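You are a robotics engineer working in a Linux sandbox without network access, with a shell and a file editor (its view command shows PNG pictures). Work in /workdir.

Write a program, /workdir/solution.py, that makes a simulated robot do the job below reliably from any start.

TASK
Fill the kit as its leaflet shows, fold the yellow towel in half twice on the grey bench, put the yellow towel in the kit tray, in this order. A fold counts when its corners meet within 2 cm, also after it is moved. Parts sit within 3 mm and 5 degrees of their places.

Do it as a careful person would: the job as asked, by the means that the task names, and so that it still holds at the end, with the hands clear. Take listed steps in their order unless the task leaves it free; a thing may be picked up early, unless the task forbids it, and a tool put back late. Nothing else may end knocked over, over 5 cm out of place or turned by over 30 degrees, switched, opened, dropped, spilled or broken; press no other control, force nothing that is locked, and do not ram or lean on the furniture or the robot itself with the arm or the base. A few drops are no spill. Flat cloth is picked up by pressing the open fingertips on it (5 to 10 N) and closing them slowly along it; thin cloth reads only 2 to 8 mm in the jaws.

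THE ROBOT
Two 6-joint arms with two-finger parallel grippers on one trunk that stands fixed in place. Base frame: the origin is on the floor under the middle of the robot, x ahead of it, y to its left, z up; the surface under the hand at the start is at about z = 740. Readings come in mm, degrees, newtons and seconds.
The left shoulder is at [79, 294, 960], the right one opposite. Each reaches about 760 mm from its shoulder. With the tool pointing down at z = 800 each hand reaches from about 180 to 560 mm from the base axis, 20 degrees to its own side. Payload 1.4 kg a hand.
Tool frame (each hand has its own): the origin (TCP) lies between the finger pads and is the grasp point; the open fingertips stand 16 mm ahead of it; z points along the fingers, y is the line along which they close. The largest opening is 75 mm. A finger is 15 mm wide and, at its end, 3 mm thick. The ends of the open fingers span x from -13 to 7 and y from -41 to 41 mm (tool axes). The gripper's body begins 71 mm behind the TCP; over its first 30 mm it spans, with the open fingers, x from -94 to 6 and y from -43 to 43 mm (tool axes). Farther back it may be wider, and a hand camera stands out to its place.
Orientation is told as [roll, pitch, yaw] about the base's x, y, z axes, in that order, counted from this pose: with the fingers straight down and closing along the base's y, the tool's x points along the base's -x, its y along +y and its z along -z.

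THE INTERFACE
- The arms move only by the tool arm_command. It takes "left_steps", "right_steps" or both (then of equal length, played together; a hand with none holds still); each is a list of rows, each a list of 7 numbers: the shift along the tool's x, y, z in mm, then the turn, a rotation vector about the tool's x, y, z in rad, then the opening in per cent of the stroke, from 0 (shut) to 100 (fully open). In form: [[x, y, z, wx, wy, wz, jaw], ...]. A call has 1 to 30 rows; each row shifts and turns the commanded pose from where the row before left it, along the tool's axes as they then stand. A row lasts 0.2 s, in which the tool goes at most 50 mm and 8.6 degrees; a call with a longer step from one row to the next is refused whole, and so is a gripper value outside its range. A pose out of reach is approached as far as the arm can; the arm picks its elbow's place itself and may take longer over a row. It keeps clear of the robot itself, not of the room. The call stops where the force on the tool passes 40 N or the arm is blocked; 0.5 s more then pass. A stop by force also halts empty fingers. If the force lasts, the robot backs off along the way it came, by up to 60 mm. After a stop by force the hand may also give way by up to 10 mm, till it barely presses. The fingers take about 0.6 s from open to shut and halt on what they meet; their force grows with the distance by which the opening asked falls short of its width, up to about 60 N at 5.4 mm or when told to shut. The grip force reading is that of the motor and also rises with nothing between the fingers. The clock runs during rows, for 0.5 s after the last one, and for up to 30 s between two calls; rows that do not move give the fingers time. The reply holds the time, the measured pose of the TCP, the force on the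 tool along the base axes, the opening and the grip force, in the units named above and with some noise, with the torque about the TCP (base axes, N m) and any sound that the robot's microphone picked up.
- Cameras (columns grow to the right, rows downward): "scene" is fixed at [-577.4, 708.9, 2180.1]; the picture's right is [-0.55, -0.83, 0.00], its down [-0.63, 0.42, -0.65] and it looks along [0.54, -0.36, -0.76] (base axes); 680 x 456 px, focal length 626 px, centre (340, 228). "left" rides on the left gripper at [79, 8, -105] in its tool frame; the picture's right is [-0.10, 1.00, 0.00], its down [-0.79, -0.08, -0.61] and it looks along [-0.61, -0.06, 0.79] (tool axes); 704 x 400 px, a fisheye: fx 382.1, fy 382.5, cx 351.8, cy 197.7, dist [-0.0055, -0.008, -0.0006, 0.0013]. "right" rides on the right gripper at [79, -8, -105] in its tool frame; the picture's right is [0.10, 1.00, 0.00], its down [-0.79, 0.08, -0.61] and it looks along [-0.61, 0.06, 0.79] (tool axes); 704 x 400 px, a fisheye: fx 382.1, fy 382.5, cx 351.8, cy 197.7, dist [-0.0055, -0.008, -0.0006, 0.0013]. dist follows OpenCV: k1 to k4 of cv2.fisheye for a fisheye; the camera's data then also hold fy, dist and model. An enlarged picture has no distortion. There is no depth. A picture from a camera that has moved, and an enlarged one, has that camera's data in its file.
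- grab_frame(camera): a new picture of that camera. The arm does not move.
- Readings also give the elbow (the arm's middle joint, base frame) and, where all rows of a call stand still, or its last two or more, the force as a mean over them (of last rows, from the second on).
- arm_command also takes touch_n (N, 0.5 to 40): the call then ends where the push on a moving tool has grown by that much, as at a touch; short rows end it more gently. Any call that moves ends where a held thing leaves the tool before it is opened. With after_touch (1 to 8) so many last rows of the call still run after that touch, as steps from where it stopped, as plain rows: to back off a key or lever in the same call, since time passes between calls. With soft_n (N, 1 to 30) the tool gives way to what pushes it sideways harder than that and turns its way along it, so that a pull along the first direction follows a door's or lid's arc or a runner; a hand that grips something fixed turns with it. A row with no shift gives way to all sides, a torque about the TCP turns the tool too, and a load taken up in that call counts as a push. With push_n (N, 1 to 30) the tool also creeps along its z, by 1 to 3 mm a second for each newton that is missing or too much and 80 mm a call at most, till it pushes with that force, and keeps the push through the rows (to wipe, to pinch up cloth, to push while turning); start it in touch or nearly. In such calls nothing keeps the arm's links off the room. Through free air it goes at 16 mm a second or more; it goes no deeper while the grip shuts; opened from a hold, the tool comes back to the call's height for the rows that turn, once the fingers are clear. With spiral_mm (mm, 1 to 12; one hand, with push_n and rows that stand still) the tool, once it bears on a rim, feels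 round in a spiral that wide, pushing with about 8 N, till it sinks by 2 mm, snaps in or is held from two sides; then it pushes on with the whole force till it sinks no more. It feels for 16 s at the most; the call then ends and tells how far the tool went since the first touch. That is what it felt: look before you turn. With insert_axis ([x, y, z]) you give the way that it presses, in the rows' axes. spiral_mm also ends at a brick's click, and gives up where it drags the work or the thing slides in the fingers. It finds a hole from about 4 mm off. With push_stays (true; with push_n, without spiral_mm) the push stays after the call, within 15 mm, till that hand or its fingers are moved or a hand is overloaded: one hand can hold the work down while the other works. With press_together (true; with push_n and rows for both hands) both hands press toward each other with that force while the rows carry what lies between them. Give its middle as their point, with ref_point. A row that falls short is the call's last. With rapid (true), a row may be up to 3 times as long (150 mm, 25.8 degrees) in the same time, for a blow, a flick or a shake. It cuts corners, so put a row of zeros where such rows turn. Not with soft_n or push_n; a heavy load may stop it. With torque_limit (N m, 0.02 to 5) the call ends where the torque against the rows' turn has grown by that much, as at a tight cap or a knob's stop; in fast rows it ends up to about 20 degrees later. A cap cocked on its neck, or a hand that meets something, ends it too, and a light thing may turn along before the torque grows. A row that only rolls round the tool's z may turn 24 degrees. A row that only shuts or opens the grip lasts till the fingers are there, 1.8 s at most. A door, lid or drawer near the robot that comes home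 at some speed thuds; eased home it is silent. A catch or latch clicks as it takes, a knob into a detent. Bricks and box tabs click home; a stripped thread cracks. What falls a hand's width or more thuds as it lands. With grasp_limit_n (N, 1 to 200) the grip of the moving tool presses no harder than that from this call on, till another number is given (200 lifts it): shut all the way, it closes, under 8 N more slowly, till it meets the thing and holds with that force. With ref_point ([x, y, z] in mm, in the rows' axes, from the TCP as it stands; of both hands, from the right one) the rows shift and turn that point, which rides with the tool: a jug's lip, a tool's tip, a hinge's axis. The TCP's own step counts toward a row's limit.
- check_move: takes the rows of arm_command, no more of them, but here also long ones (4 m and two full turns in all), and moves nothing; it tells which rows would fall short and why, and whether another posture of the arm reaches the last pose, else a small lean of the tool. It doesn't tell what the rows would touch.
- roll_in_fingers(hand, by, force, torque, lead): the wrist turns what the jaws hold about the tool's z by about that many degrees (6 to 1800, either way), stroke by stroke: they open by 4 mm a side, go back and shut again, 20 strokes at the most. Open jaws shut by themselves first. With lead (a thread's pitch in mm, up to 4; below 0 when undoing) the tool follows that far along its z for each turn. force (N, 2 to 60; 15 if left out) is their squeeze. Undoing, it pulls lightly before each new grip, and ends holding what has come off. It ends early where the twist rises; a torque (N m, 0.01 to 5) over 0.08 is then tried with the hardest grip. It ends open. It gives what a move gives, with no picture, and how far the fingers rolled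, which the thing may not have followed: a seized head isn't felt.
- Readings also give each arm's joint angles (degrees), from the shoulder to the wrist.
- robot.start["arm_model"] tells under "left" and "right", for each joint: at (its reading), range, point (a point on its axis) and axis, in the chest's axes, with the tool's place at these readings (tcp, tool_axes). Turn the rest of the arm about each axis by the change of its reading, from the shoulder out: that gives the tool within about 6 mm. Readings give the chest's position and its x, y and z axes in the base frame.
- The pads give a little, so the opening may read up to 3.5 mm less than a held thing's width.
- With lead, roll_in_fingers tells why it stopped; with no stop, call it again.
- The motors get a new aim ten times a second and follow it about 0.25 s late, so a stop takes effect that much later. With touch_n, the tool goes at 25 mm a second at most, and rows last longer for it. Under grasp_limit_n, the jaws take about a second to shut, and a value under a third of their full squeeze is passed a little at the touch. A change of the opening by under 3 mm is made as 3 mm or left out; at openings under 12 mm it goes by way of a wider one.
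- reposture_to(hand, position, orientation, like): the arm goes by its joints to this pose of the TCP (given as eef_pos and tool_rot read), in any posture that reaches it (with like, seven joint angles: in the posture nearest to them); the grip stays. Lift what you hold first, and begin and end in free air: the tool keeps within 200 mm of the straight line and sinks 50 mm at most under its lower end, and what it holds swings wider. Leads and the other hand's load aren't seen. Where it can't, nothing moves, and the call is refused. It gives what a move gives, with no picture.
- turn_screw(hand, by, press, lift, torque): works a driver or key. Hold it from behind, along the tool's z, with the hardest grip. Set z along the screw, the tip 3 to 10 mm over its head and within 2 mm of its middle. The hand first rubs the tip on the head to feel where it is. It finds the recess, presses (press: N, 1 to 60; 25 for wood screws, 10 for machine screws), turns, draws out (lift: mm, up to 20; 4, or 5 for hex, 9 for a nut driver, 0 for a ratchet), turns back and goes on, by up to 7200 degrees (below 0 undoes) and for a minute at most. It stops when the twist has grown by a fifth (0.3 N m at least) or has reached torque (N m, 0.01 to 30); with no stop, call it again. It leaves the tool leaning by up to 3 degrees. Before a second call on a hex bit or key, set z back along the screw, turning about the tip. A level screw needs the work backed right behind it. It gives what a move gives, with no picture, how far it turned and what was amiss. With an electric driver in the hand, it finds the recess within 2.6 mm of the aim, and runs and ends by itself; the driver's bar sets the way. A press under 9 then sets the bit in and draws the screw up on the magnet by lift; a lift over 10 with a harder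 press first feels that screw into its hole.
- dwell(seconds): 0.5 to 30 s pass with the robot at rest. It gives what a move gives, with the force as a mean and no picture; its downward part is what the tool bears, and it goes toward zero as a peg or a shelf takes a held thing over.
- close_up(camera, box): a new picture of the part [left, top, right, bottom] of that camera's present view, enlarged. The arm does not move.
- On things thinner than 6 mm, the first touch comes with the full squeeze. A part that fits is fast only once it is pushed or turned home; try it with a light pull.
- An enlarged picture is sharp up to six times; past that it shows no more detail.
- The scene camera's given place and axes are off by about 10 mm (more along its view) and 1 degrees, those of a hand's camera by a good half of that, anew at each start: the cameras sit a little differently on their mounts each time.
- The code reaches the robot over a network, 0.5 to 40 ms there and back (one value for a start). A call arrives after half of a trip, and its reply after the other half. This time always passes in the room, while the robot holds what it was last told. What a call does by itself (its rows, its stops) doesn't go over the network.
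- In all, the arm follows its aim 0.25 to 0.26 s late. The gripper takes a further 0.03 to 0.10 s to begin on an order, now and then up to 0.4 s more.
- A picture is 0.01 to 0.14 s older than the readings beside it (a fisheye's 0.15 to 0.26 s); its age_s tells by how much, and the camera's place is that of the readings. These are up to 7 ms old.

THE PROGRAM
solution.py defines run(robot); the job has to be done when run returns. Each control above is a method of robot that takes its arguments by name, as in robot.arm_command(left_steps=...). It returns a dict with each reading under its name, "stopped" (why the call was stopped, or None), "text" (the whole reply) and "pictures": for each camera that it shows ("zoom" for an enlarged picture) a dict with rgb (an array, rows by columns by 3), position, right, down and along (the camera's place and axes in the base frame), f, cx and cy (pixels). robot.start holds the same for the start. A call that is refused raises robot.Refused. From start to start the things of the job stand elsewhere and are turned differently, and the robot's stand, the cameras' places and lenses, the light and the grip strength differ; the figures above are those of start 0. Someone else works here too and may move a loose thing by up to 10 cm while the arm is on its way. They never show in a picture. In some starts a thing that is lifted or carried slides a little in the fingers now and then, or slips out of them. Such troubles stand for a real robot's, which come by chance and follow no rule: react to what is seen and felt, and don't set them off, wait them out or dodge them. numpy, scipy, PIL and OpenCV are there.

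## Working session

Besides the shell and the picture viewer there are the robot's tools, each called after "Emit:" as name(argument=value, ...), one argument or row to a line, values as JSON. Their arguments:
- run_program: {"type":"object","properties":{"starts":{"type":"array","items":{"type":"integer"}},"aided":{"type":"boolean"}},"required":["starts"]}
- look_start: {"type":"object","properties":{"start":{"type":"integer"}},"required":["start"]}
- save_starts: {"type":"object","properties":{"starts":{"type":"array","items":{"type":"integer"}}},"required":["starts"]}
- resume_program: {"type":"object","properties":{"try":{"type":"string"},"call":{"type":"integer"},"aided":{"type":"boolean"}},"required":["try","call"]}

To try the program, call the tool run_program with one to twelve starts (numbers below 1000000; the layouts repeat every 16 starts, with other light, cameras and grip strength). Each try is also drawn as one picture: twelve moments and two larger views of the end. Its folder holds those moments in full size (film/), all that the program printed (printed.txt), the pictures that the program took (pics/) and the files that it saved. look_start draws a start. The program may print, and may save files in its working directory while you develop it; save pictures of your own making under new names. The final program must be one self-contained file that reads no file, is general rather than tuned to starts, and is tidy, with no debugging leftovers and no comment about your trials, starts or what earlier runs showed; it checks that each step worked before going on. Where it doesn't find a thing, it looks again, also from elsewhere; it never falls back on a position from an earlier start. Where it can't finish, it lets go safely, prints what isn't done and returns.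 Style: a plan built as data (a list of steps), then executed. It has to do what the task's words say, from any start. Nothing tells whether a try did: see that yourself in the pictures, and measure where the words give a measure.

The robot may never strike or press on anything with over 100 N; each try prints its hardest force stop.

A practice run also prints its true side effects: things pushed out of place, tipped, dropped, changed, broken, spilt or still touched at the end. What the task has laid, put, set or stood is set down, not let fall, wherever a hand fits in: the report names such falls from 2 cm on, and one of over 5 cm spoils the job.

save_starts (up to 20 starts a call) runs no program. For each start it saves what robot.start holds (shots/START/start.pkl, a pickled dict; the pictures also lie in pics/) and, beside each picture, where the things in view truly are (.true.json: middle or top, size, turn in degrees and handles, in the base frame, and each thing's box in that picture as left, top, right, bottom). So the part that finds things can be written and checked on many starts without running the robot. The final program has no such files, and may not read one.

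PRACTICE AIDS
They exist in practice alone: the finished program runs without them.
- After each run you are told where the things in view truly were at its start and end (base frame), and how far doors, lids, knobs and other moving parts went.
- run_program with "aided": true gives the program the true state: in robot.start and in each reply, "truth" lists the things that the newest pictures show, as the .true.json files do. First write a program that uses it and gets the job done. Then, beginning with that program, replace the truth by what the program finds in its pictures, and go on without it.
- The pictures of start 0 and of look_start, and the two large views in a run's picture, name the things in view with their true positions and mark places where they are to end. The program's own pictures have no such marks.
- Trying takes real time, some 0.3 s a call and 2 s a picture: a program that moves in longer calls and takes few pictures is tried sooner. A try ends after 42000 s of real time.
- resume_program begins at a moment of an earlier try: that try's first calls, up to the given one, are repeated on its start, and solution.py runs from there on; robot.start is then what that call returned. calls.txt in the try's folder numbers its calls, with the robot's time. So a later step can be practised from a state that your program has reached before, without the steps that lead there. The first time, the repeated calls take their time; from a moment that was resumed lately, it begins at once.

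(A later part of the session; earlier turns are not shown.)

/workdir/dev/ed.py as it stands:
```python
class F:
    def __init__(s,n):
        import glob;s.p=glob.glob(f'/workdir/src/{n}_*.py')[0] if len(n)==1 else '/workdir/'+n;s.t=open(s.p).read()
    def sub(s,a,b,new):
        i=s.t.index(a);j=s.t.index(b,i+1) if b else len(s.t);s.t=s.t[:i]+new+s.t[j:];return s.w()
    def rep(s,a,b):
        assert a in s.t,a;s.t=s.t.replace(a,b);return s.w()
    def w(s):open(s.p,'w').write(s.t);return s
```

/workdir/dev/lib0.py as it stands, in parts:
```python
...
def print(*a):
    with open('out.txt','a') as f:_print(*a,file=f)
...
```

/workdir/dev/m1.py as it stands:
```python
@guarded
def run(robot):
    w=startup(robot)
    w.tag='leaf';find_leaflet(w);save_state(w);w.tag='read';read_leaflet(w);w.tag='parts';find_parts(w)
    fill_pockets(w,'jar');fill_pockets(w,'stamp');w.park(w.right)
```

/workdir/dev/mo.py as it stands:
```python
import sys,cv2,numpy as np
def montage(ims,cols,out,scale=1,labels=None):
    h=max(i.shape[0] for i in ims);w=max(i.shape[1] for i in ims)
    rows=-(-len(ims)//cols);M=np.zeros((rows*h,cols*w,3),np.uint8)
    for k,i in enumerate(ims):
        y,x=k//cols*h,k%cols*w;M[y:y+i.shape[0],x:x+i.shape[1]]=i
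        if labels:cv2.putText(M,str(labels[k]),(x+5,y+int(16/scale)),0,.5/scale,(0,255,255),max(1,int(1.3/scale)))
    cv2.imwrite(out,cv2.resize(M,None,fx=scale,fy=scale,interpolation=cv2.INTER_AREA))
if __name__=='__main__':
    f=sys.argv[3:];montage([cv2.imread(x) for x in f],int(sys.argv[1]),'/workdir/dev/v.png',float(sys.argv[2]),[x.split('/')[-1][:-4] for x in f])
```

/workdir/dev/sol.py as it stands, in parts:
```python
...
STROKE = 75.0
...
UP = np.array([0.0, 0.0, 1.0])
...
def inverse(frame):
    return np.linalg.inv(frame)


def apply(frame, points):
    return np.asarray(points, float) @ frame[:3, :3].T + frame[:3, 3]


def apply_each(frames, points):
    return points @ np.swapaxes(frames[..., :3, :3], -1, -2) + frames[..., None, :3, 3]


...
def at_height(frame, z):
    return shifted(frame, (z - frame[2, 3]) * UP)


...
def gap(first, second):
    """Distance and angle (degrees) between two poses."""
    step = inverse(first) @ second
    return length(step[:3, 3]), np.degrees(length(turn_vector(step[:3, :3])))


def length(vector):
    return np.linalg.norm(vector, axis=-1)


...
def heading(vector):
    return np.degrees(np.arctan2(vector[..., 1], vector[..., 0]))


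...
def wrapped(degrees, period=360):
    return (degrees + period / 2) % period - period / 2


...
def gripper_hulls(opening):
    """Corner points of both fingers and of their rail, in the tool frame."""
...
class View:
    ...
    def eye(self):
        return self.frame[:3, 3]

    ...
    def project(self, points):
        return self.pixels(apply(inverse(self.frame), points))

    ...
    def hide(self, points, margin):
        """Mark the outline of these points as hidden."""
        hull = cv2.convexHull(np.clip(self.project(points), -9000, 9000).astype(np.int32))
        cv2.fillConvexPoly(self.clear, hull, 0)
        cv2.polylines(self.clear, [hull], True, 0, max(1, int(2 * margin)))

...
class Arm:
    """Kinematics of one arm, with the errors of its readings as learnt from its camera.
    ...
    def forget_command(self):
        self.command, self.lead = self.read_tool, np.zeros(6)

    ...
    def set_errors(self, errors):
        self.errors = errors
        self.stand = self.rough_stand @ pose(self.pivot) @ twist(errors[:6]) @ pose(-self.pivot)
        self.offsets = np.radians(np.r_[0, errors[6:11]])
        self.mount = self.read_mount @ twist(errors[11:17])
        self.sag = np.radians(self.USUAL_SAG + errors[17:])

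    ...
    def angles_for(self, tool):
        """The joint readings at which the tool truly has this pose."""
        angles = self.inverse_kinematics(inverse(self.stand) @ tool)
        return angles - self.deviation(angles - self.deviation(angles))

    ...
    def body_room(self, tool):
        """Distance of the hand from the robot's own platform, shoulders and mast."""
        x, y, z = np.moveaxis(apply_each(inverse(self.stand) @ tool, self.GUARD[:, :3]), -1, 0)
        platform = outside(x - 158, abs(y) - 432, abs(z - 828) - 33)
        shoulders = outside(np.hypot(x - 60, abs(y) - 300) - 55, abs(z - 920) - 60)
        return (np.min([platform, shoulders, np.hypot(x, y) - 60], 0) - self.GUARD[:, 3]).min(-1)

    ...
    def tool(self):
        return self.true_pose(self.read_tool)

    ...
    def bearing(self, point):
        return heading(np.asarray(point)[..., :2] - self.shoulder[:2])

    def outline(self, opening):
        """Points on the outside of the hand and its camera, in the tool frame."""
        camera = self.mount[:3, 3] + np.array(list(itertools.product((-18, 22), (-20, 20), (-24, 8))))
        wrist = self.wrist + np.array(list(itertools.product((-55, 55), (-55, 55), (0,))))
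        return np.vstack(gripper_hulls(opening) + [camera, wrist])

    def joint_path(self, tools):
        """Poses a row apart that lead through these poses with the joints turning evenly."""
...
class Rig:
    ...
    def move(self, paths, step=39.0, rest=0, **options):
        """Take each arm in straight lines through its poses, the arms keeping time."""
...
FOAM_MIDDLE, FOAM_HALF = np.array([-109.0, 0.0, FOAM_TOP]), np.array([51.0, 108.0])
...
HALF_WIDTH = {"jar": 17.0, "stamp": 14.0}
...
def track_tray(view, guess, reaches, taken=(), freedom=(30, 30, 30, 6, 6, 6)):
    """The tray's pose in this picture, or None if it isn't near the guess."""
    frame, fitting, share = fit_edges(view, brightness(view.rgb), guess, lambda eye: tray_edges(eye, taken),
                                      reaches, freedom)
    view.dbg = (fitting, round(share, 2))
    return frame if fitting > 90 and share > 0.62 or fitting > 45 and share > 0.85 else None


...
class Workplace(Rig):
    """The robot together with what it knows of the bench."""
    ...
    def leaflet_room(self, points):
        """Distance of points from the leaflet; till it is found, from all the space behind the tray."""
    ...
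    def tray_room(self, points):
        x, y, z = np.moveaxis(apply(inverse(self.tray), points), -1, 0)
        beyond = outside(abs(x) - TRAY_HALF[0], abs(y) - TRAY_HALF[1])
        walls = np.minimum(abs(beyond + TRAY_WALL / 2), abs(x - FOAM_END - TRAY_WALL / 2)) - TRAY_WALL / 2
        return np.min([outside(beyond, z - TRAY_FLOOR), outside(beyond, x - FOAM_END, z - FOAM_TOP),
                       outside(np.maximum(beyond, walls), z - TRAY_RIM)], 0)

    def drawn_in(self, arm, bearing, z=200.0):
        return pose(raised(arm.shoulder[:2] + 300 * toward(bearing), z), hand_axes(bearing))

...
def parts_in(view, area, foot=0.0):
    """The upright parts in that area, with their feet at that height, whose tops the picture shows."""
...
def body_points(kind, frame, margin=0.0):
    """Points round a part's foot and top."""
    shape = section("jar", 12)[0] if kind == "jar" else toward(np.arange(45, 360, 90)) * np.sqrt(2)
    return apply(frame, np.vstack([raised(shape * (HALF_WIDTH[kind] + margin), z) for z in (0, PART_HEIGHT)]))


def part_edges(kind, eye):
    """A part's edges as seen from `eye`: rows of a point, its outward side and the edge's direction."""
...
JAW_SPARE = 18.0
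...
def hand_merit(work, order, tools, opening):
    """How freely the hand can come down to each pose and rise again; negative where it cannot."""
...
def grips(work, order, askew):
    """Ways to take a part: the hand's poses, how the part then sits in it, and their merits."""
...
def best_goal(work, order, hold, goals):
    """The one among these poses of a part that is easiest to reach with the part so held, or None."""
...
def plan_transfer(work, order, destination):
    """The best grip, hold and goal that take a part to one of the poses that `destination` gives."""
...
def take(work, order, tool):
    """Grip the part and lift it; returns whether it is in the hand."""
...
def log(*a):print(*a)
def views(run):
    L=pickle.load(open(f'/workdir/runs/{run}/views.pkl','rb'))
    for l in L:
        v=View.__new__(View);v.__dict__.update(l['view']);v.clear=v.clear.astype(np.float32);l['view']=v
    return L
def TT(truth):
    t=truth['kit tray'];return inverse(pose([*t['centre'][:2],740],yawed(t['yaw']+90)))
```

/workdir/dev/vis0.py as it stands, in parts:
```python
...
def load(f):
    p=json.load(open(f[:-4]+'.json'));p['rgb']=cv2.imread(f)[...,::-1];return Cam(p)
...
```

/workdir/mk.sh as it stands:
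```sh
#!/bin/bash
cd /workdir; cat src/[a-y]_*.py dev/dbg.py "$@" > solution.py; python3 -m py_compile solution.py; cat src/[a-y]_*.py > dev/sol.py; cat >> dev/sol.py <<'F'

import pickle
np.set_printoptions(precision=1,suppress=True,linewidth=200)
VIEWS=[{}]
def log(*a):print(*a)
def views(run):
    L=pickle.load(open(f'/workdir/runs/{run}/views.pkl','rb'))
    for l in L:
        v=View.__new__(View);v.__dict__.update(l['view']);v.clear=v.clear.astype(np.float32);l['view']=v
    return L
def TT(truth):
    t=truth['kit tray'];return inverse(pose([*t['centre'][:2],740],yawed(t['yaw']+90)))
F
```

Emit:
run_program(
  starts=[12],
  aided=true,
)

```text
start 12: the program ran to its end; ended at 655 s after 364 calls; force stops 0; side effects: none; picture: runs/044_start12/film.png
truly, at the start (base frame, mm): red plum stamp middle [544.0, -384.0, 760.0], turned -145.0 degrees; blue wave stamp middle [236.0, -366.0, 760.0], turned -152.0 degrees; green pine stamp middle [437.0, -390.0, 760.0], turned 10.0 degrees; purple iris stamp middle [486.0, -334.0, 760.0], turned -20.0 degrees; red ink jar middle [313.0, -261.0, 760.0], turned 162.0 degrees; blue ink jar middle [334.0, -370.0, 760.0], turned -70.0 degrees; green ink jar middle [480.0, -277.0, 760.0], turned 2.0 degrees; yellow towel middle [368.0, 324.0, 759.0], its own corners [[394.0, 341.0, 741.0], [380.0, 239.0, 746.0], [397.0, 271.0, 793.0], [275.0, 432.0, 741.0]], 26% lying open; grey bench top [535.0, 80.0, 740.0], turned 90.0 degrees; kit tray top [449.0, -105.0, 745.0], turned 90.0 degrees; kit tray middle [395.0, -105.0, 753.0], turned -90.0 degrees
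truly, at the end (base frame, mm): red plum stamp middle [274.0, -154.0, 777.0], turned 144.0 degrees; blue wave stamp middle [404.0, -472.0, 754.0], turned 150.0 degrees; green pine stamp middle [478.0, -372.0, 754.0], turned -122.0 degrees; purple iris stamp middle [254.0, -184.0, 765.0], turned -90.0 degrees; red ink jar middle [306.0, -42.0, 765.0], turned 66.0 degrees; blue ink jar middle [306.0, -105.0, 765.0], turned -120.0 degrees; green ink jar middle [307.0, -170.0, 765.0], turned -92.0 degrees; yellow towel middle [368.0, 324.0, 759.0], its own corners [[394.0, 341.0, 741.0], [380.0, 239.0, 746.0], [397.0, 271.0, 793.0], [275.0, 432.0, 741.0]], 26% lying open; grey bench top [535.0, 80.0, 740.0], turned 90.0 degrees; kit tray top [445.0, -106.0, 745.0], turned 90.0 degrees; kit leaflet middle [728.0, -167.0, 873.0], turned -96.0 degrees; kit tray middle [391.0, -106.0, 753.0], turned -90.0 degrees
```

```bash
cd /workdir && grep -v -E " hold |seated|plan seats|True \[0, 0, 0" runs/044_start12/out.txt | cut -c1-130
```

```text
7: ['jar', 2, 0.68, 'jar', -130, 0.43, 'jar', 108, 0.35, 'stamp', 3, 0.65, 'stamp', -129, 0.37, 'stamp', 92, 0.31, 'stamp', -73, 0
20: REACH ["right hand n: row 1 row 1: the arm would meet the robot's body; short by 30.0 mm and 0.0 degrees"]
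21: DROPPED 1
23: found False [-69.7 -153.4 20.] true red ink jar [-71. -153. 20.] 0
26: take jar 2 [-69.7 -153.4] True [-1, 0, 2, 0, 0, 0], 0.57, 0.63
41:  down 1 [1.2 -0.8 15.1] [0.8 -1.3 0.8] [0.1 -0.3 -1.3] [4.2, 1.6, 1.0, 1.9]
48: take jar -130 [-59.9 -265.9] False [0, 0, 0, 0, 0, 0], 0.08, 0.0
57: REACH ['right hand n: row 12 row 12: joint 4 at its end 1 is at the shoulder; short by 11.0 mm and 3.0 degrees']
57: RESYNC 104.31, 32.72
58: REACH ['right hand n: row 1 row 1: joint 4 at its end 1 is at the shoulder; short by 14.0 mm and 5.0 degrees']
60: REACH ['right hand n: row 1 row 1: joint 4 at its end 1 is at the shoulder; short by 16.0 mm and 6.0 degrees']
61: DROPPED 2
62: REACH ['right hand n: row 1 row 1: joint 4 at its end 1 is at the shoulder; short by 18.0 mm and 0.0 degrees']
62: RESYNC 348.62, 46.94
80: fallen [56.1 45.8 20.] 0.69 [50. , 48.8, 17.], [-0.9, 0.5, 0.]
80: found True [50. 48.8 17.] true blue ink jar [47.7 46.1 22.] 90
89: REACH ['right hand n: row 2 row 2: joint 4 at its end 1 is at the shoulder; short by 24.0 mm and 0.0 degrees']
90: DROPPED 3
91: REACH ['right hand n: row 1 row 1: joint 4 at its end 1 is at the shoulder; short by 13.0 mm and 0.0 degrees']
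92: REACH ['right hand n: row 1 row 1: joint 4 at its end 1 is at the shoulder; short by 9.0 mm and 5.0 degrees']
92: RESYNC 249.17, 150.48
93: REACH ['right hand n: row 1 row 1: joint 4 at its end 1 is at the shoulder; short by 10.0 mm and 6.0 degrees']
95: REACH ['right hand n: row 1 row 1: joint 4 at its end 1 is at the shoulder; short by 6.0 mm and 0.0 degrees']
96: RESYNC 97.76, 133.33
97: REACH ['right hand n: row 1 row 1: joint 4 at its end 1 is at the shoulder; short by 5.0 mm and 6.0 degrees']
98: fallen [-97. -61.8 20.] 0.48 None
100: fallen [-88.6 -65.1 20.] 0.53 [-78. , -63.3, 25.], [0.7, 0. , 0.7]
100: found True [-78. -63.3 25.] true green ink jar [-79.2 -64. 29.] 50
100: plan resting_places 38.23
102: take jar 108 [-92.1 -64.2] False [1, 2, 2, 0, 0, 0], 0.5, 0.79
129:  down 1 [-0.3 0.2 14.8] [0.5 -0.5 2.5] [0.1 -0. -1.5] [1.7, 1.2, 1.3, 1.8]
134: plan resting_places 45.99
136: take jar -130 [67.6 39.4] False [-4, -5, -4, 0, 0, 0], 0.58, 0.72
159:  down 1 [-0.5 -0.9 15.2] [0.7 -0.3 2.4] [0.2 -1.1 -1.8] [3.5, 1.3, 2.0, 0.8]
174: DROPPED 0
181: fallen [-136.7 -254.8 20.] 0.68 [-142.7, -258.8, 14.], [0.9, 0.5, 0.]
181: found True [-142.7 -258.8 14.] true blue wave stamp [-143. -257.9 14.] 90
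187: REACH ['right hand n: row 8 row 8: joint 4 at its end 1 is at the shoulder; short by 19.0 mm and 6.0 degrees']
187: RESYNC 110.31, 30.56
188: REACH ['right hand n: row 1 row 1: joint 4 at its end 1 is at the shoulder; short by 16.0 mm and 5.0 degrees']
190: REACH ['right hand n: row 1 row 1: joint 4 at its end 1 is at the shoulder; short by 13.0 mm and 6.0 degrees']
191: DROPPED 1
192: REACH ['right hand n: row 1 row 1: joint 4 at its end 1 is at the shoulder; short by 22.0 mm and 1.0 degrees']
192: RESYNC 132.71, 53.33
196: fallen [82.1 -272.1 20.] 0.62 [84.8, -269. , 14.], [-0.6, -0.8, 0.]
196: found True [84.8 -269. 14.] true green pine stamp [83. -266.3 14.] 90
197: RESYNC 9.53, 1.37
204: REACH ['right hand n: row 9 row 9: joint 4 at its end 1 is at the shoulder; short by 21.0 mm and 6.0 degrees']
204: RESYNC 83.64, 33.45
205: REACH ['right hand n: row 1 row 1: joint 4 at its end 1 is at the shoulder; short by 13.0 mm and 5.0 degrees']
207: REACH ['right hand n: row 1 row 1: joint 4 at its end 1 is at the shoulder; short by 13.0 mm and 5.0 degrees']
208: DROPPED 2
209: REACH ['right hand n: row 1 row 1: joint 4 at its end 1 is at the shoulder; short by 20.0 mm and 1.0 degrees']
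209: RESYNC 310.77, 58.63
215: found False [75.8 4.3 20.] true purple iris stamp [75.4 5.7 25.] 0
234:  stuck [-2. -0.9 14.1] [0.9 1. 9.5] [-0.1 -0.4 9.1] [-0.7 0.7 10.2] [0.8 -0.7 10.1]
247:  stuck [0.4 0.8 15.4] [-0. -0.5 9.8] [-0.7 0.4 9.9] [-0.2 -0.4 9.2] [0.4 1.2 10.3]
260:  stuck [-1.2 -0.7 15.2] [-0.1 0.2 9.6] [-0.1 0.2 9.2] [-0.5 0. 9.8] [1.1 0.4 10.7]
273:  stuck [0.6 0.6 14.8] [-1.2 -0.6 12.1] [-1.6 -0.3 12.2] [0.8 -0.4 10.9] [0.3 1.1 10.5]
286:  stuck [2.3 0.9 14.6] [-2.2 -0.1 12.2] [-1.7 -1.2 12.2] [-2.3 0. 12.1] [-1.1 -0.9 12.2]
299: RESYNC 9.27, 1.10
307:  down 1 [0.8 0.2 14.9] [-1. 0.2 1.3] [-0.8 -0.2 -0.1] [8.2, 2.9, 2.8, 0.8]
314: take stamp 3 [137.5 -282.2] False [0, 8, -14, 0, 0, 0], 0.43, 0.81
319: REACH ['right hand n: row 11 row 11: joint 4 at its end 1 is at the shoulder; short by 10.0 mm and 2.0 degrees']
319: RESYNC 41.01, 5.20
322: REACH ['right hand n: row 1 row 1: joint 4 at its end 1 is at the shoulder; short by 22.0 mm and 0.0 degrees']
323: DROPPED 3
324: REACH ['right hand n: row 1 row 1: joint 4 at its end 1 is at the shoulder; short by 20.0 mm and 0.0 degrees']
324: RESYNC 387.73, 126.24
332: fallen [-117. -49.6 20.] 0.71 [-117.9, -48.2, 25.], [0., 0., 1.]
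332: found True [-117.9 -48.2 25.] true red plum stamp [-120.1 -48.8 37.] 0
332: plan lying_places 1.99
334: take stamp -129 [-160. -268.8] False [0, -1, 0, 0, 0, 0], 0.74, 1.0
348: fallen [-9.6 -385. 20.] 0.66 [-10.2, -390.1, 14.], [0., 1., 0.]
348: plan lying_places 21.99
350: take stamp -129 [-10.2 -410.1] False [0, -1, -2, 0, 0, 0], 0.65, 0.76
364: fallen [2.5 -365.2 20.] 0.68 [3.8, -365.2, 20.], [0., 0., -1.]
364: FAILURE no stamp that is left can be reached
364: real time 593
```

```bash
cd /workdir/dev; grep " hold " ../runs/044_start12/out.txt | sed -n '7,16p' | cut -c1-60; cat > vf.py <<'E'
from sol import *
from mo import montage
import sys
ims=[];lab=[];N=[int(x) for x in sys.argv[2:]]
for v in views(sys.argv[1]):
    if v['n'] not in N:continue
    V=v['view'];im=V.rgb[...,::-1].copy()
    if 'fit' in v:
      for fr,c in ((v['guess'],(255,0,255)),(v['fit'],(0,255,255))):
        e=part_edges(v['kind'],apply(inverse(fr),V.eye))
        for p in V.project(apply(fr,e[:,:3])):cv2.circle(im,tuple(p.round().astype(int).tolist()),0,c,-1)
      im=im[:300,200:520]
    ims.append(im);lab.append(v['n'])
montage(ims,min(4,len(ims)),'v.png',1.1 if ims[0].shape[1]<400 else .55,lab)
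E
python3 vf.py 044_start12 224 237 314 301
```

```text
223:  hold [0 0 -6 0 -3 0] 0.61 0.8 tray 203, 1.0
225:  hold [0 0 0 0 0 0] 0.64 0.75 tray 188, 0.99
236:  hold [0 0 0 0 0 0] 0.66 0.8 tray 202, 0.99
238:  hold [0 0 0 0 0 0] 0.62 0.74 tray 188, 0.99
249:  hold [0 0 0 0 0 0] 0.65 0.79 tray 199, 0.99
251:  hold [0 0 0 0 0 0] 0.61 0.78 tray 187, 0.99
262:  hold [0 0 0 0 0 0] 0.66 0.76 tray 200, 0.99
264:  hold [1 0 0 0 0 0] 0.59 0.75 tray 186, 1.0
275:  hold [0 0 0 0 0 0] 0.64 0.75 tray 200, 0.99
277:  hold [0 0 0 0 0 0] 0.61 0.66 tray 188, 0.99
```

View /workdir/dev/v.png

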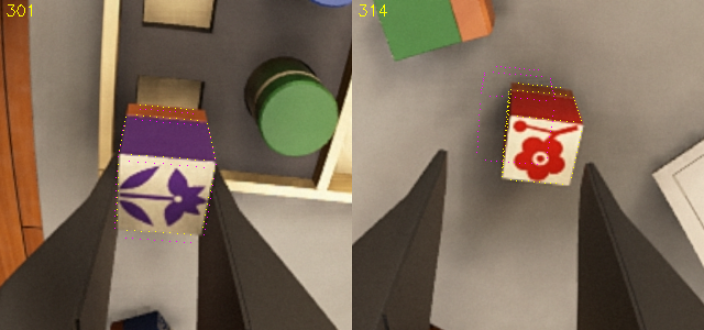

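```bash
cd /workdir/dev; cat > t9.py <<'E'
from sol import *
for run,n,c in (('044_start12',314,[137,-282]),('040_start14',49,[-20,-165])):
  v=[v for v in views(run) if v['n']==n][0];V=v['view'];S=pickle.load(open(f'../runs/{run}/state.pkl','rb'));w=Workplace.__new__(Workplace);w.__dict__.update(S['extra'])
  for p in parts_in(V,np.array(c)+[[-130],[130]]):print(n,p.kind,p.place,round(heading(p.tint)),p.dbg,w.leaflet_room(p.middle+20*UP),w.tray_room(p.middle))
  print(w.leaflet[0][:2,3],w.leaflet[1])
E
python3 t9.py; python3 vf.py 044_start12 223 225 264 277
```

```text
[244.6 -51.7] 216.0
49 stamp [-111.5 -188.9] -93 (np.float32(0.8764063), 40, 0.237) 308.6758628679919 74.91697313217904
49 jar [ -18.1 -166.3] -131 (np.float32(0.82316715), 32, 0.007) 224.82931839245194 52.32775565651036
49 stamp [-135.1 -107.2] 34 (np.float32(0.62170833), 30, 0.094) 315.2498001397321 0.8354428438730253
[201.9 118. ] 214.0
```

View /workdir/dev/v.png

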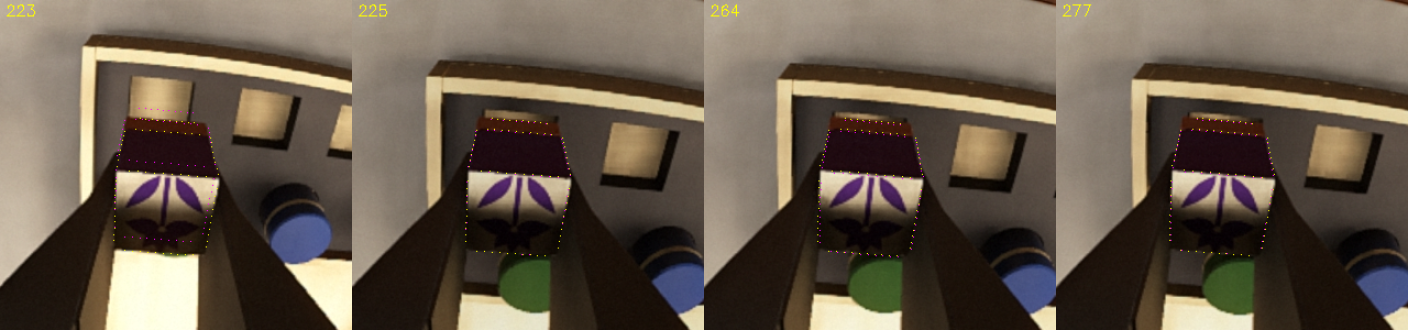

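```bash
cd /workdir/dev; cat > t10.py <<'E'
from sol import *
import sys
for v in views(sys.argv[1]):
  if 'hold' not in v:continue
  V=v['view'];V.hide(body_points(v['kind'],v['fit'],2),2);tr=track_tray(V,np.eye(4),(12,8,5,3,2,2),(),(10,10,3,1,1,3))
  if tr is None:continue
  e=inverse(tr)@v['fit'];m=apply(e,20*UP);T=TT(v['truth']);t=min((t for t in v['truth'].values() if v['kind'] in t['name']),key=lambda t:length(apply(T,t['centre'])-m))
  print(v['n'],t['name'][:12],m-apply(T,t['centre']),'tilt',t['tilt'],np.degrees(e[:2,2]),'yaw',round(wrapped(heading(e[:3,0])-t['yaw']+v['truth']['kit tray']['yaw'],90),1) if v['kind']=='stamp' else '','hold',apply(inverse(v['tool'])@v['fit'],36*UP),'trayz',round(apply(tr,FOAM_MIDDLE)[2]-17,1))
E
python3 t10.py 044_start12
```

```text
32 red ink jar [-0.5  0.4 -1.3] tilt 0 [0.8 0.5] yaw  hold [1.2 0.4 0.9] trayz 0.2
34 red ink jar [-0.9  0.4 -1.7] tilt 1 [0.4 0.1] yaw  hold [1.4 0.2 0.5] trayz 0.4
120 green ink ja [ 0.4 -0.7 -1.8] tilt 1 [ 1.1 -0.5] yaw  hold [0.2 0.5 1.6] trayz 0.6
122 green ink ja [ 0.2 -0.1 -1.5] tilt 1 [-0.  -0.7] yaw  hold [0.3 0.1 1.4] trayz 0.5
153 blue ink jar [-0.1 -0.5 -2.2] tilt 0 [0.1 0.5] yaw  hold [-0.6  0.3 -0. ] trayz 0.5
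155 blue ink jar [ 0.5 -0.4 -2.4] tilt 1 [-0.1  0.9] yaw  hold [-0.7  0.3 -0.3] trayz 0.5
223 purple iris  [ 0.5 -0.1 -0.6] tilt 1 [-1.4 -0.1] yaw 0.7 hold [-0.4  0.4 -5.6] trayz 0.5
225 purple iris  [-0.1 -0.8  0.1] tilt 2 [0.4 0.3] yaw -0.1 hold [ 0.2  0.5 -6.2] trayz 0.3
236 purple iris  [ 0.8 -0.3 -1.4] tilt 2 [0.9 0.5] yaw 0.6 hold [-0.6  0.3 -5.3] trayz 0.4
238 purple iris  [-0.1 -0.4 -0.4] tilt 2 [0.9 0.1] yaw 0.4 hold [-0.3  0.1 -5.9] trayz 0.3
249 purple iris  [ 0.8 -0.9 -1.4] tilt 2 [0.7 0.5] yaw 0.5 hold [-0.7  0.4 -5.1] trayz 0.3
251 purple iris  [ 0.6 -0.8  0.2] tilt 2 [0.8 0.4] yaw 0.6 hold [-0.4  0.8 -5.2] trayz -0.5
262 purple iris  [ 0.1 -0.6 -0.6] tilt 2 [0.9 0.4] yaw 1.0 hold [-0.7  0.6 -5.3] trayz 0.5
264 purple iris  [ 0.2 -0.5  0.3] tilt 2 [0.8 0.1] yaw 0.9 hold [ 0.6  0.2 -6.3] trayz -0.1
275 purple iris  [ 0.3 -0.6 -0.9] tilt 2 [1.2 0.4] yaw 1.3 hold [-0.9  0.5 -5.1] trayz 0.3
277 purple iris  [ 0.9 -0.7  0.5] tilt 2 [0.9 0.1] yaw 0.9 hold [-0.   0.4 -6. ] trayz -0.2
301 purple iris  [ 0.1 -1.7 -0.7] tilt 1 [0.5 0.3] yaw 0.3 hold [-0.2  0.2  4.2] trayz 0.1
303 purple iris  [ 0.3 -1.   0.5] tilt 0 [-0.2 -0.5] yaw 0.8 hold [0.3 0.4 3.4] trayz 0.0
```

```bash
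cd /workdir; for r in 036_start12 037_start13 038_start14 038_start7; do echo $r; awk '/take stamp/{h=$4} / hold /{l=$0} /down|stuck|spiral/{if(h!="")print h, $1,$2, $(NF-2),$(NF-1),$NF}' runs/$r/out.txt; done; cd dev; cat > t9.py <<'E'
from sol import *
for r,ns in (('044_start12',(225,303)),('036_start12',None),('038_start7',None)):
  S=pickle.load(open(f'../runs/{r}/state.pkl','rb'));a=Arm('right',pickle.load(open('../shots/'+r.split('start')[1]+'/start.pkl','rb')));a.rough_stand=S['arms'][1][0];a.set_errors(S['arms'][1][1])
  for v in [v for v in views(r) if 'hold' in v and v['kind']=='stamp' and (ns is None or v['n'] in ns)][::1 if ns else 2]:print(r,v['n'],v['tool'][:3,3],'z',v['tool'][:3,2].round(2),'x',v['tool'][:3,0].round(2),np.degrees(a.angles_for(v['tool'])),a.body_room(at_height(v['tool'],41)).round())
print(np.degrees(a.limits))
E
python3 t9.py
```

```text
036_start12
stamp [96 149s] [1.0, 0.0, -0.8]
stamp [113 172s] [0.3, -0.3, -1.1]
stamp [131 194s] [-0.7, -0.1, 0.8]
stamp [149 215s] [-0.2, -0.3, -0.4]
037_start13
-128 174: down [-0.4, -0.1, -0.8]
-128 180: down [-0.4, -0.2, 0.5]
-128 181: spiral None clock: 399.7
-72 207: down [-0.9, -1.3, 0.9]
038_start14
-71 85: down [0.9 0.5 6.7]
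89 102: down [0.8 0.2 3.3]
4 120: down [-0. -0. 4.8]
-128 160: down [1.1 1.3 5.2]
038_start7
-71 98: down [0.4 0.1 4.5]
4 123: stuck [0.9 1.1 8.8]
4 131: stuck [0.4 0.4 8.2]
4 139: stuck [-0.3 -0. 7.8]
4 140: spiral [0.9 -3.7 9.3]
4 150: down [0. 1. 4.]
-128 169: down [-0.2 0.8 -0.2]
89 189: down [0.9 0.3 6.8]
044_start12 225 [-144.   -80.5   64.3] z [-0.1 -0.  -1. ] x [-1.   0.   0.1] [-26.9 -75.3 118.7  48.1  -0.  -25.7] 39.0
044_start12 303 [-140.9  -78.2   65.6] z [ 0.  0. -1.] x [0. 1. 0.] [ -22.4  -89.5  134.5   43.1   -0.9 -111.2] 30.0
036_start12 90 [-134.    21.    90.2] z [ 0. -0. -1.] x [-1.  0. -0.] [-42.7 -69.4 102.   55.9  -0.6 -41.1] 36.0
036_start12 107 [-132.7  -27.6   89.2] z [ 0. -0. -1.] x [-1.  0. -0.] [-36.  -74.7 109.7  53.7  -1.3 -34.2] 35.0
036_start12 125 [-134.6  -80.5   89.7] z [ 0.  0. -1.] x [0. 1. 0.] [ -20.8  -92.3  130.    51.1   -0.6 -109. ] 37.0
036_start12 144 [-132.1   77.6   92.5] z [ 0.1  0.  -1. ] x [-1.  -0.  -0.1] [-50.5 -64.5  93.2  56.8  -3.7 -48.7] 29.0
038_start7 90 [-135.1  -77.6   94.4] z [ 0.   0.1 -1. ] x [ 0.  -1.  -0.1] [-41.2 -59.4  84.6  60.1   1.3  47.4] 134.0
038_start7 112 [-136.1   77.9   94.4] z [ 0. -0. -1.] x [ 0. -1.  0.] [-55.7 -26.1  25.   88.8  -1.6  33.2] 131.0
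038_start7 142 [-143.    70.8   65.4] z [-0.   0.1 -1. ] x [-0.  -1.  -0.1] [-54.  -35.1  48.   70.4   4.1  34.1] 127.0
038_start7 163 [-138.6   27.3   88.6] z [ 0. -0. -1.] x [ 0. -1.  0.] [-52.4 -39.9  52.6  75.3  -1.4  36.9] 130.0
038_start7 183 [-133.6  -31.1   90.9] z [-0.2 -0.  -1. ] x [-1.  -0.   0.2] [-36.3 -38.8  53.7  83.    4.9 -36.6] 131.0
[[-173.  -178.   -11.8  -74.2  -88.  -118. ]
 [ 148.    28.   161.2  101.8   88.   118. ]]
```

```bash
cd /workdir/dev; python3 - <<'E'
from ed import F
a=F('a');c=F('c');k=F('f');d=F('d')
a.rep("        for angles in self.angles_for(np.array(tools)):\n","        for angles in self.allowed(self.angles_for(np.array(tools))):\n")
a.rep("np.clip(self.angles_for(np.array(tools)), *self.limits)","self.allowed(self.angles_for(np.array(tools)))")
a.rep("    def slack(",'''    def allowed(self, angles):
        """The nearest angles that keep off the joints' ends and off a stretched elbow."""
        return np.clip(angles, self.limits[0] + np.radians([1, 1, 22, 1, 1, 1]), self.limits[1] - np.radians(1))

    def slack(''')
a.rep("def gripper_hulls(opening):","def gripper_hulls(opening, back=58):").rep("[-58, inner, -52], [-58, inner + 28, -52]","[-back, inner, -52], [-back, inner + 28, -52]")
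k.rep("gripper_hulls(opening)[:2]","gripper_hulls(opening, 84)[:2]")
c.sub("    def swing","    def park",'''    def route(self, arm, goal, floor):
        """A way to the pose through free air above `floor`, with the hand drawn in if need be."""
        first, last = (at_height(tool, max(tool[2, 3], floor)) for tool in (arm.tool, goal))
        bearings = [arm.bearing(tool[:3, 3]) for tool in (first, last)]
        near, far = (self.drawn_in(arm, bearing, floor + 20) for bearing in bearings)
        high = [self.drawn_in(arm, bearing) for bearing in bearings]
        routes = []
        for detour in ([], [near], [far], high[:1], high[1:], high):
            path = arm.joint_path([first, *detour, last])
            path[:, 2, 3] = np.maximum(path[:, 2, 3], floor)
            room = np.minimum(self.leaflet_room(apply_each(path, arm.outline(arm.width))).min(1) - 45,
                              arm.body_room(path) - 5)
            routes.append((np.maximum(-room, 0).max() + 4 * len(routes), [first, *path, goal]))
        return min(routes, key=lambda route: route[0])[1]

    def swing(self, arm, goal, floor=110.0):
        """Go to a pose through free air; returns whether the hand got there."""
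        for extra in (0, 0, 50):
            self.move({arm: self.route(arm, goal, floor + extra)}, rest=2)
            if gap(arm.tool, goal)[0] < 14:
                return True
            log('RESYNC', gap(arm.tool, goal))
            arm.forget_command()
        return False

''')
k.sub("def grips(","    part = work.parts[order]",'''def grips(work, order, askew, spare):
    """Ways to take a part: the hand's poses, how the part then sits in it, and their merits."""
''').rep("merit = hand_merit(work, order, tools, 2 * HALF_WIDTH[order.kind] + JAW_SPARE)","merit = hand_merit(work, order, tools, 2 * HALF_WIDTH[order.kind] + spare)")
k.sub("def plan_transfer","def holding",'''def plan_transfer(work, order, destination, spare):
    """The best grip, hold and goal that take a part to one of the poses that `destination` gives."""
    if work.parts[order].fallen and destination is seats:
        return None
    tools, holds, merits = grips(work, order, [0] if destination is seats else np.arange(-40, 41, 10), spare)
    goals = destination(work, order)
    lowest = apply_each(goals[:4, None] @ inverse(holds), work.right.outline(STROKE / 2))[..., 2].min(-1)
    usable = np.flatnonzero((lowest > 3).any(0))
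    for k in usable[np.argsort(-merits[usable])][:150]:
        goal = best_goal(work, order, holds[k], goals)
        if goal is not None:
            return tools[k], holds[k], goal
    return None


''')
k.rep("def take(work, order, tool):","def take(work, order, tool, spare):").rep('''    arm.jaw = 2 * HALF_WIDTH[order.kind] + JAW_SPARE
    work.swing(arm, drawn''','''    arm.jaw = 2 * HALF_WIDTH[order.kind] + spare
    work.swing(arm, drawn''')
k.rep('''        for destination, order in itertools.product((seats, resting_places, lying_places), pending):
            transfer = plan_transfer(work, order, destination)''','''        for destination, spare, order in itertools.product((seats, resting_places, lying_places),
                                                           (JAW_SPARE, JAW_SPARE / 2), pending):
            transfer = plan_transfer(work, order, destination, spare)''').rep("if take(work, order, tool):","if take(work, order, tool, spare):")
k.rep("(12, 8, 14, 0, 0, 0)","(14, 12, 14, 0, 0, 0)").rep("    for _ in range(5):\n        above","    for _ in range(3):\n        above")
d.rep("doubt = 0.12 * bool(tilt % 90)","doubt = 0.12 * bool(tilt % 90) + 0.06 * (tilt == 180)")
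E
cd ..; ./mk.sh dev/m1.py; cd dev; cat > t9.py <<'E'
import sol
from sol import *
v=[v for v in views('044_start12') if v['n']==314][0];V=v['view']
for f in (-10,-5,0,5,10,15):
  for p in parts_in(V,np.array([140,-280])+[[-50],[50]],f):print(f,p.kind,p.place,round(heading(p.tint)),p.dbg)
print(v['tool'][:3,3],v['tool'][:3,2],apply(TT(v['truth']),v['truth']['red plum stamp']['centre']))
E
python3 t9.py
```

```text
5 stamp [ 149.6 -279.9] 5 (np.float32(0.7828315), 31, 0.279)
[ 138.8 -283.6   81.6] [ 0.  0. -1.] [ 153. -278.   20.]
```

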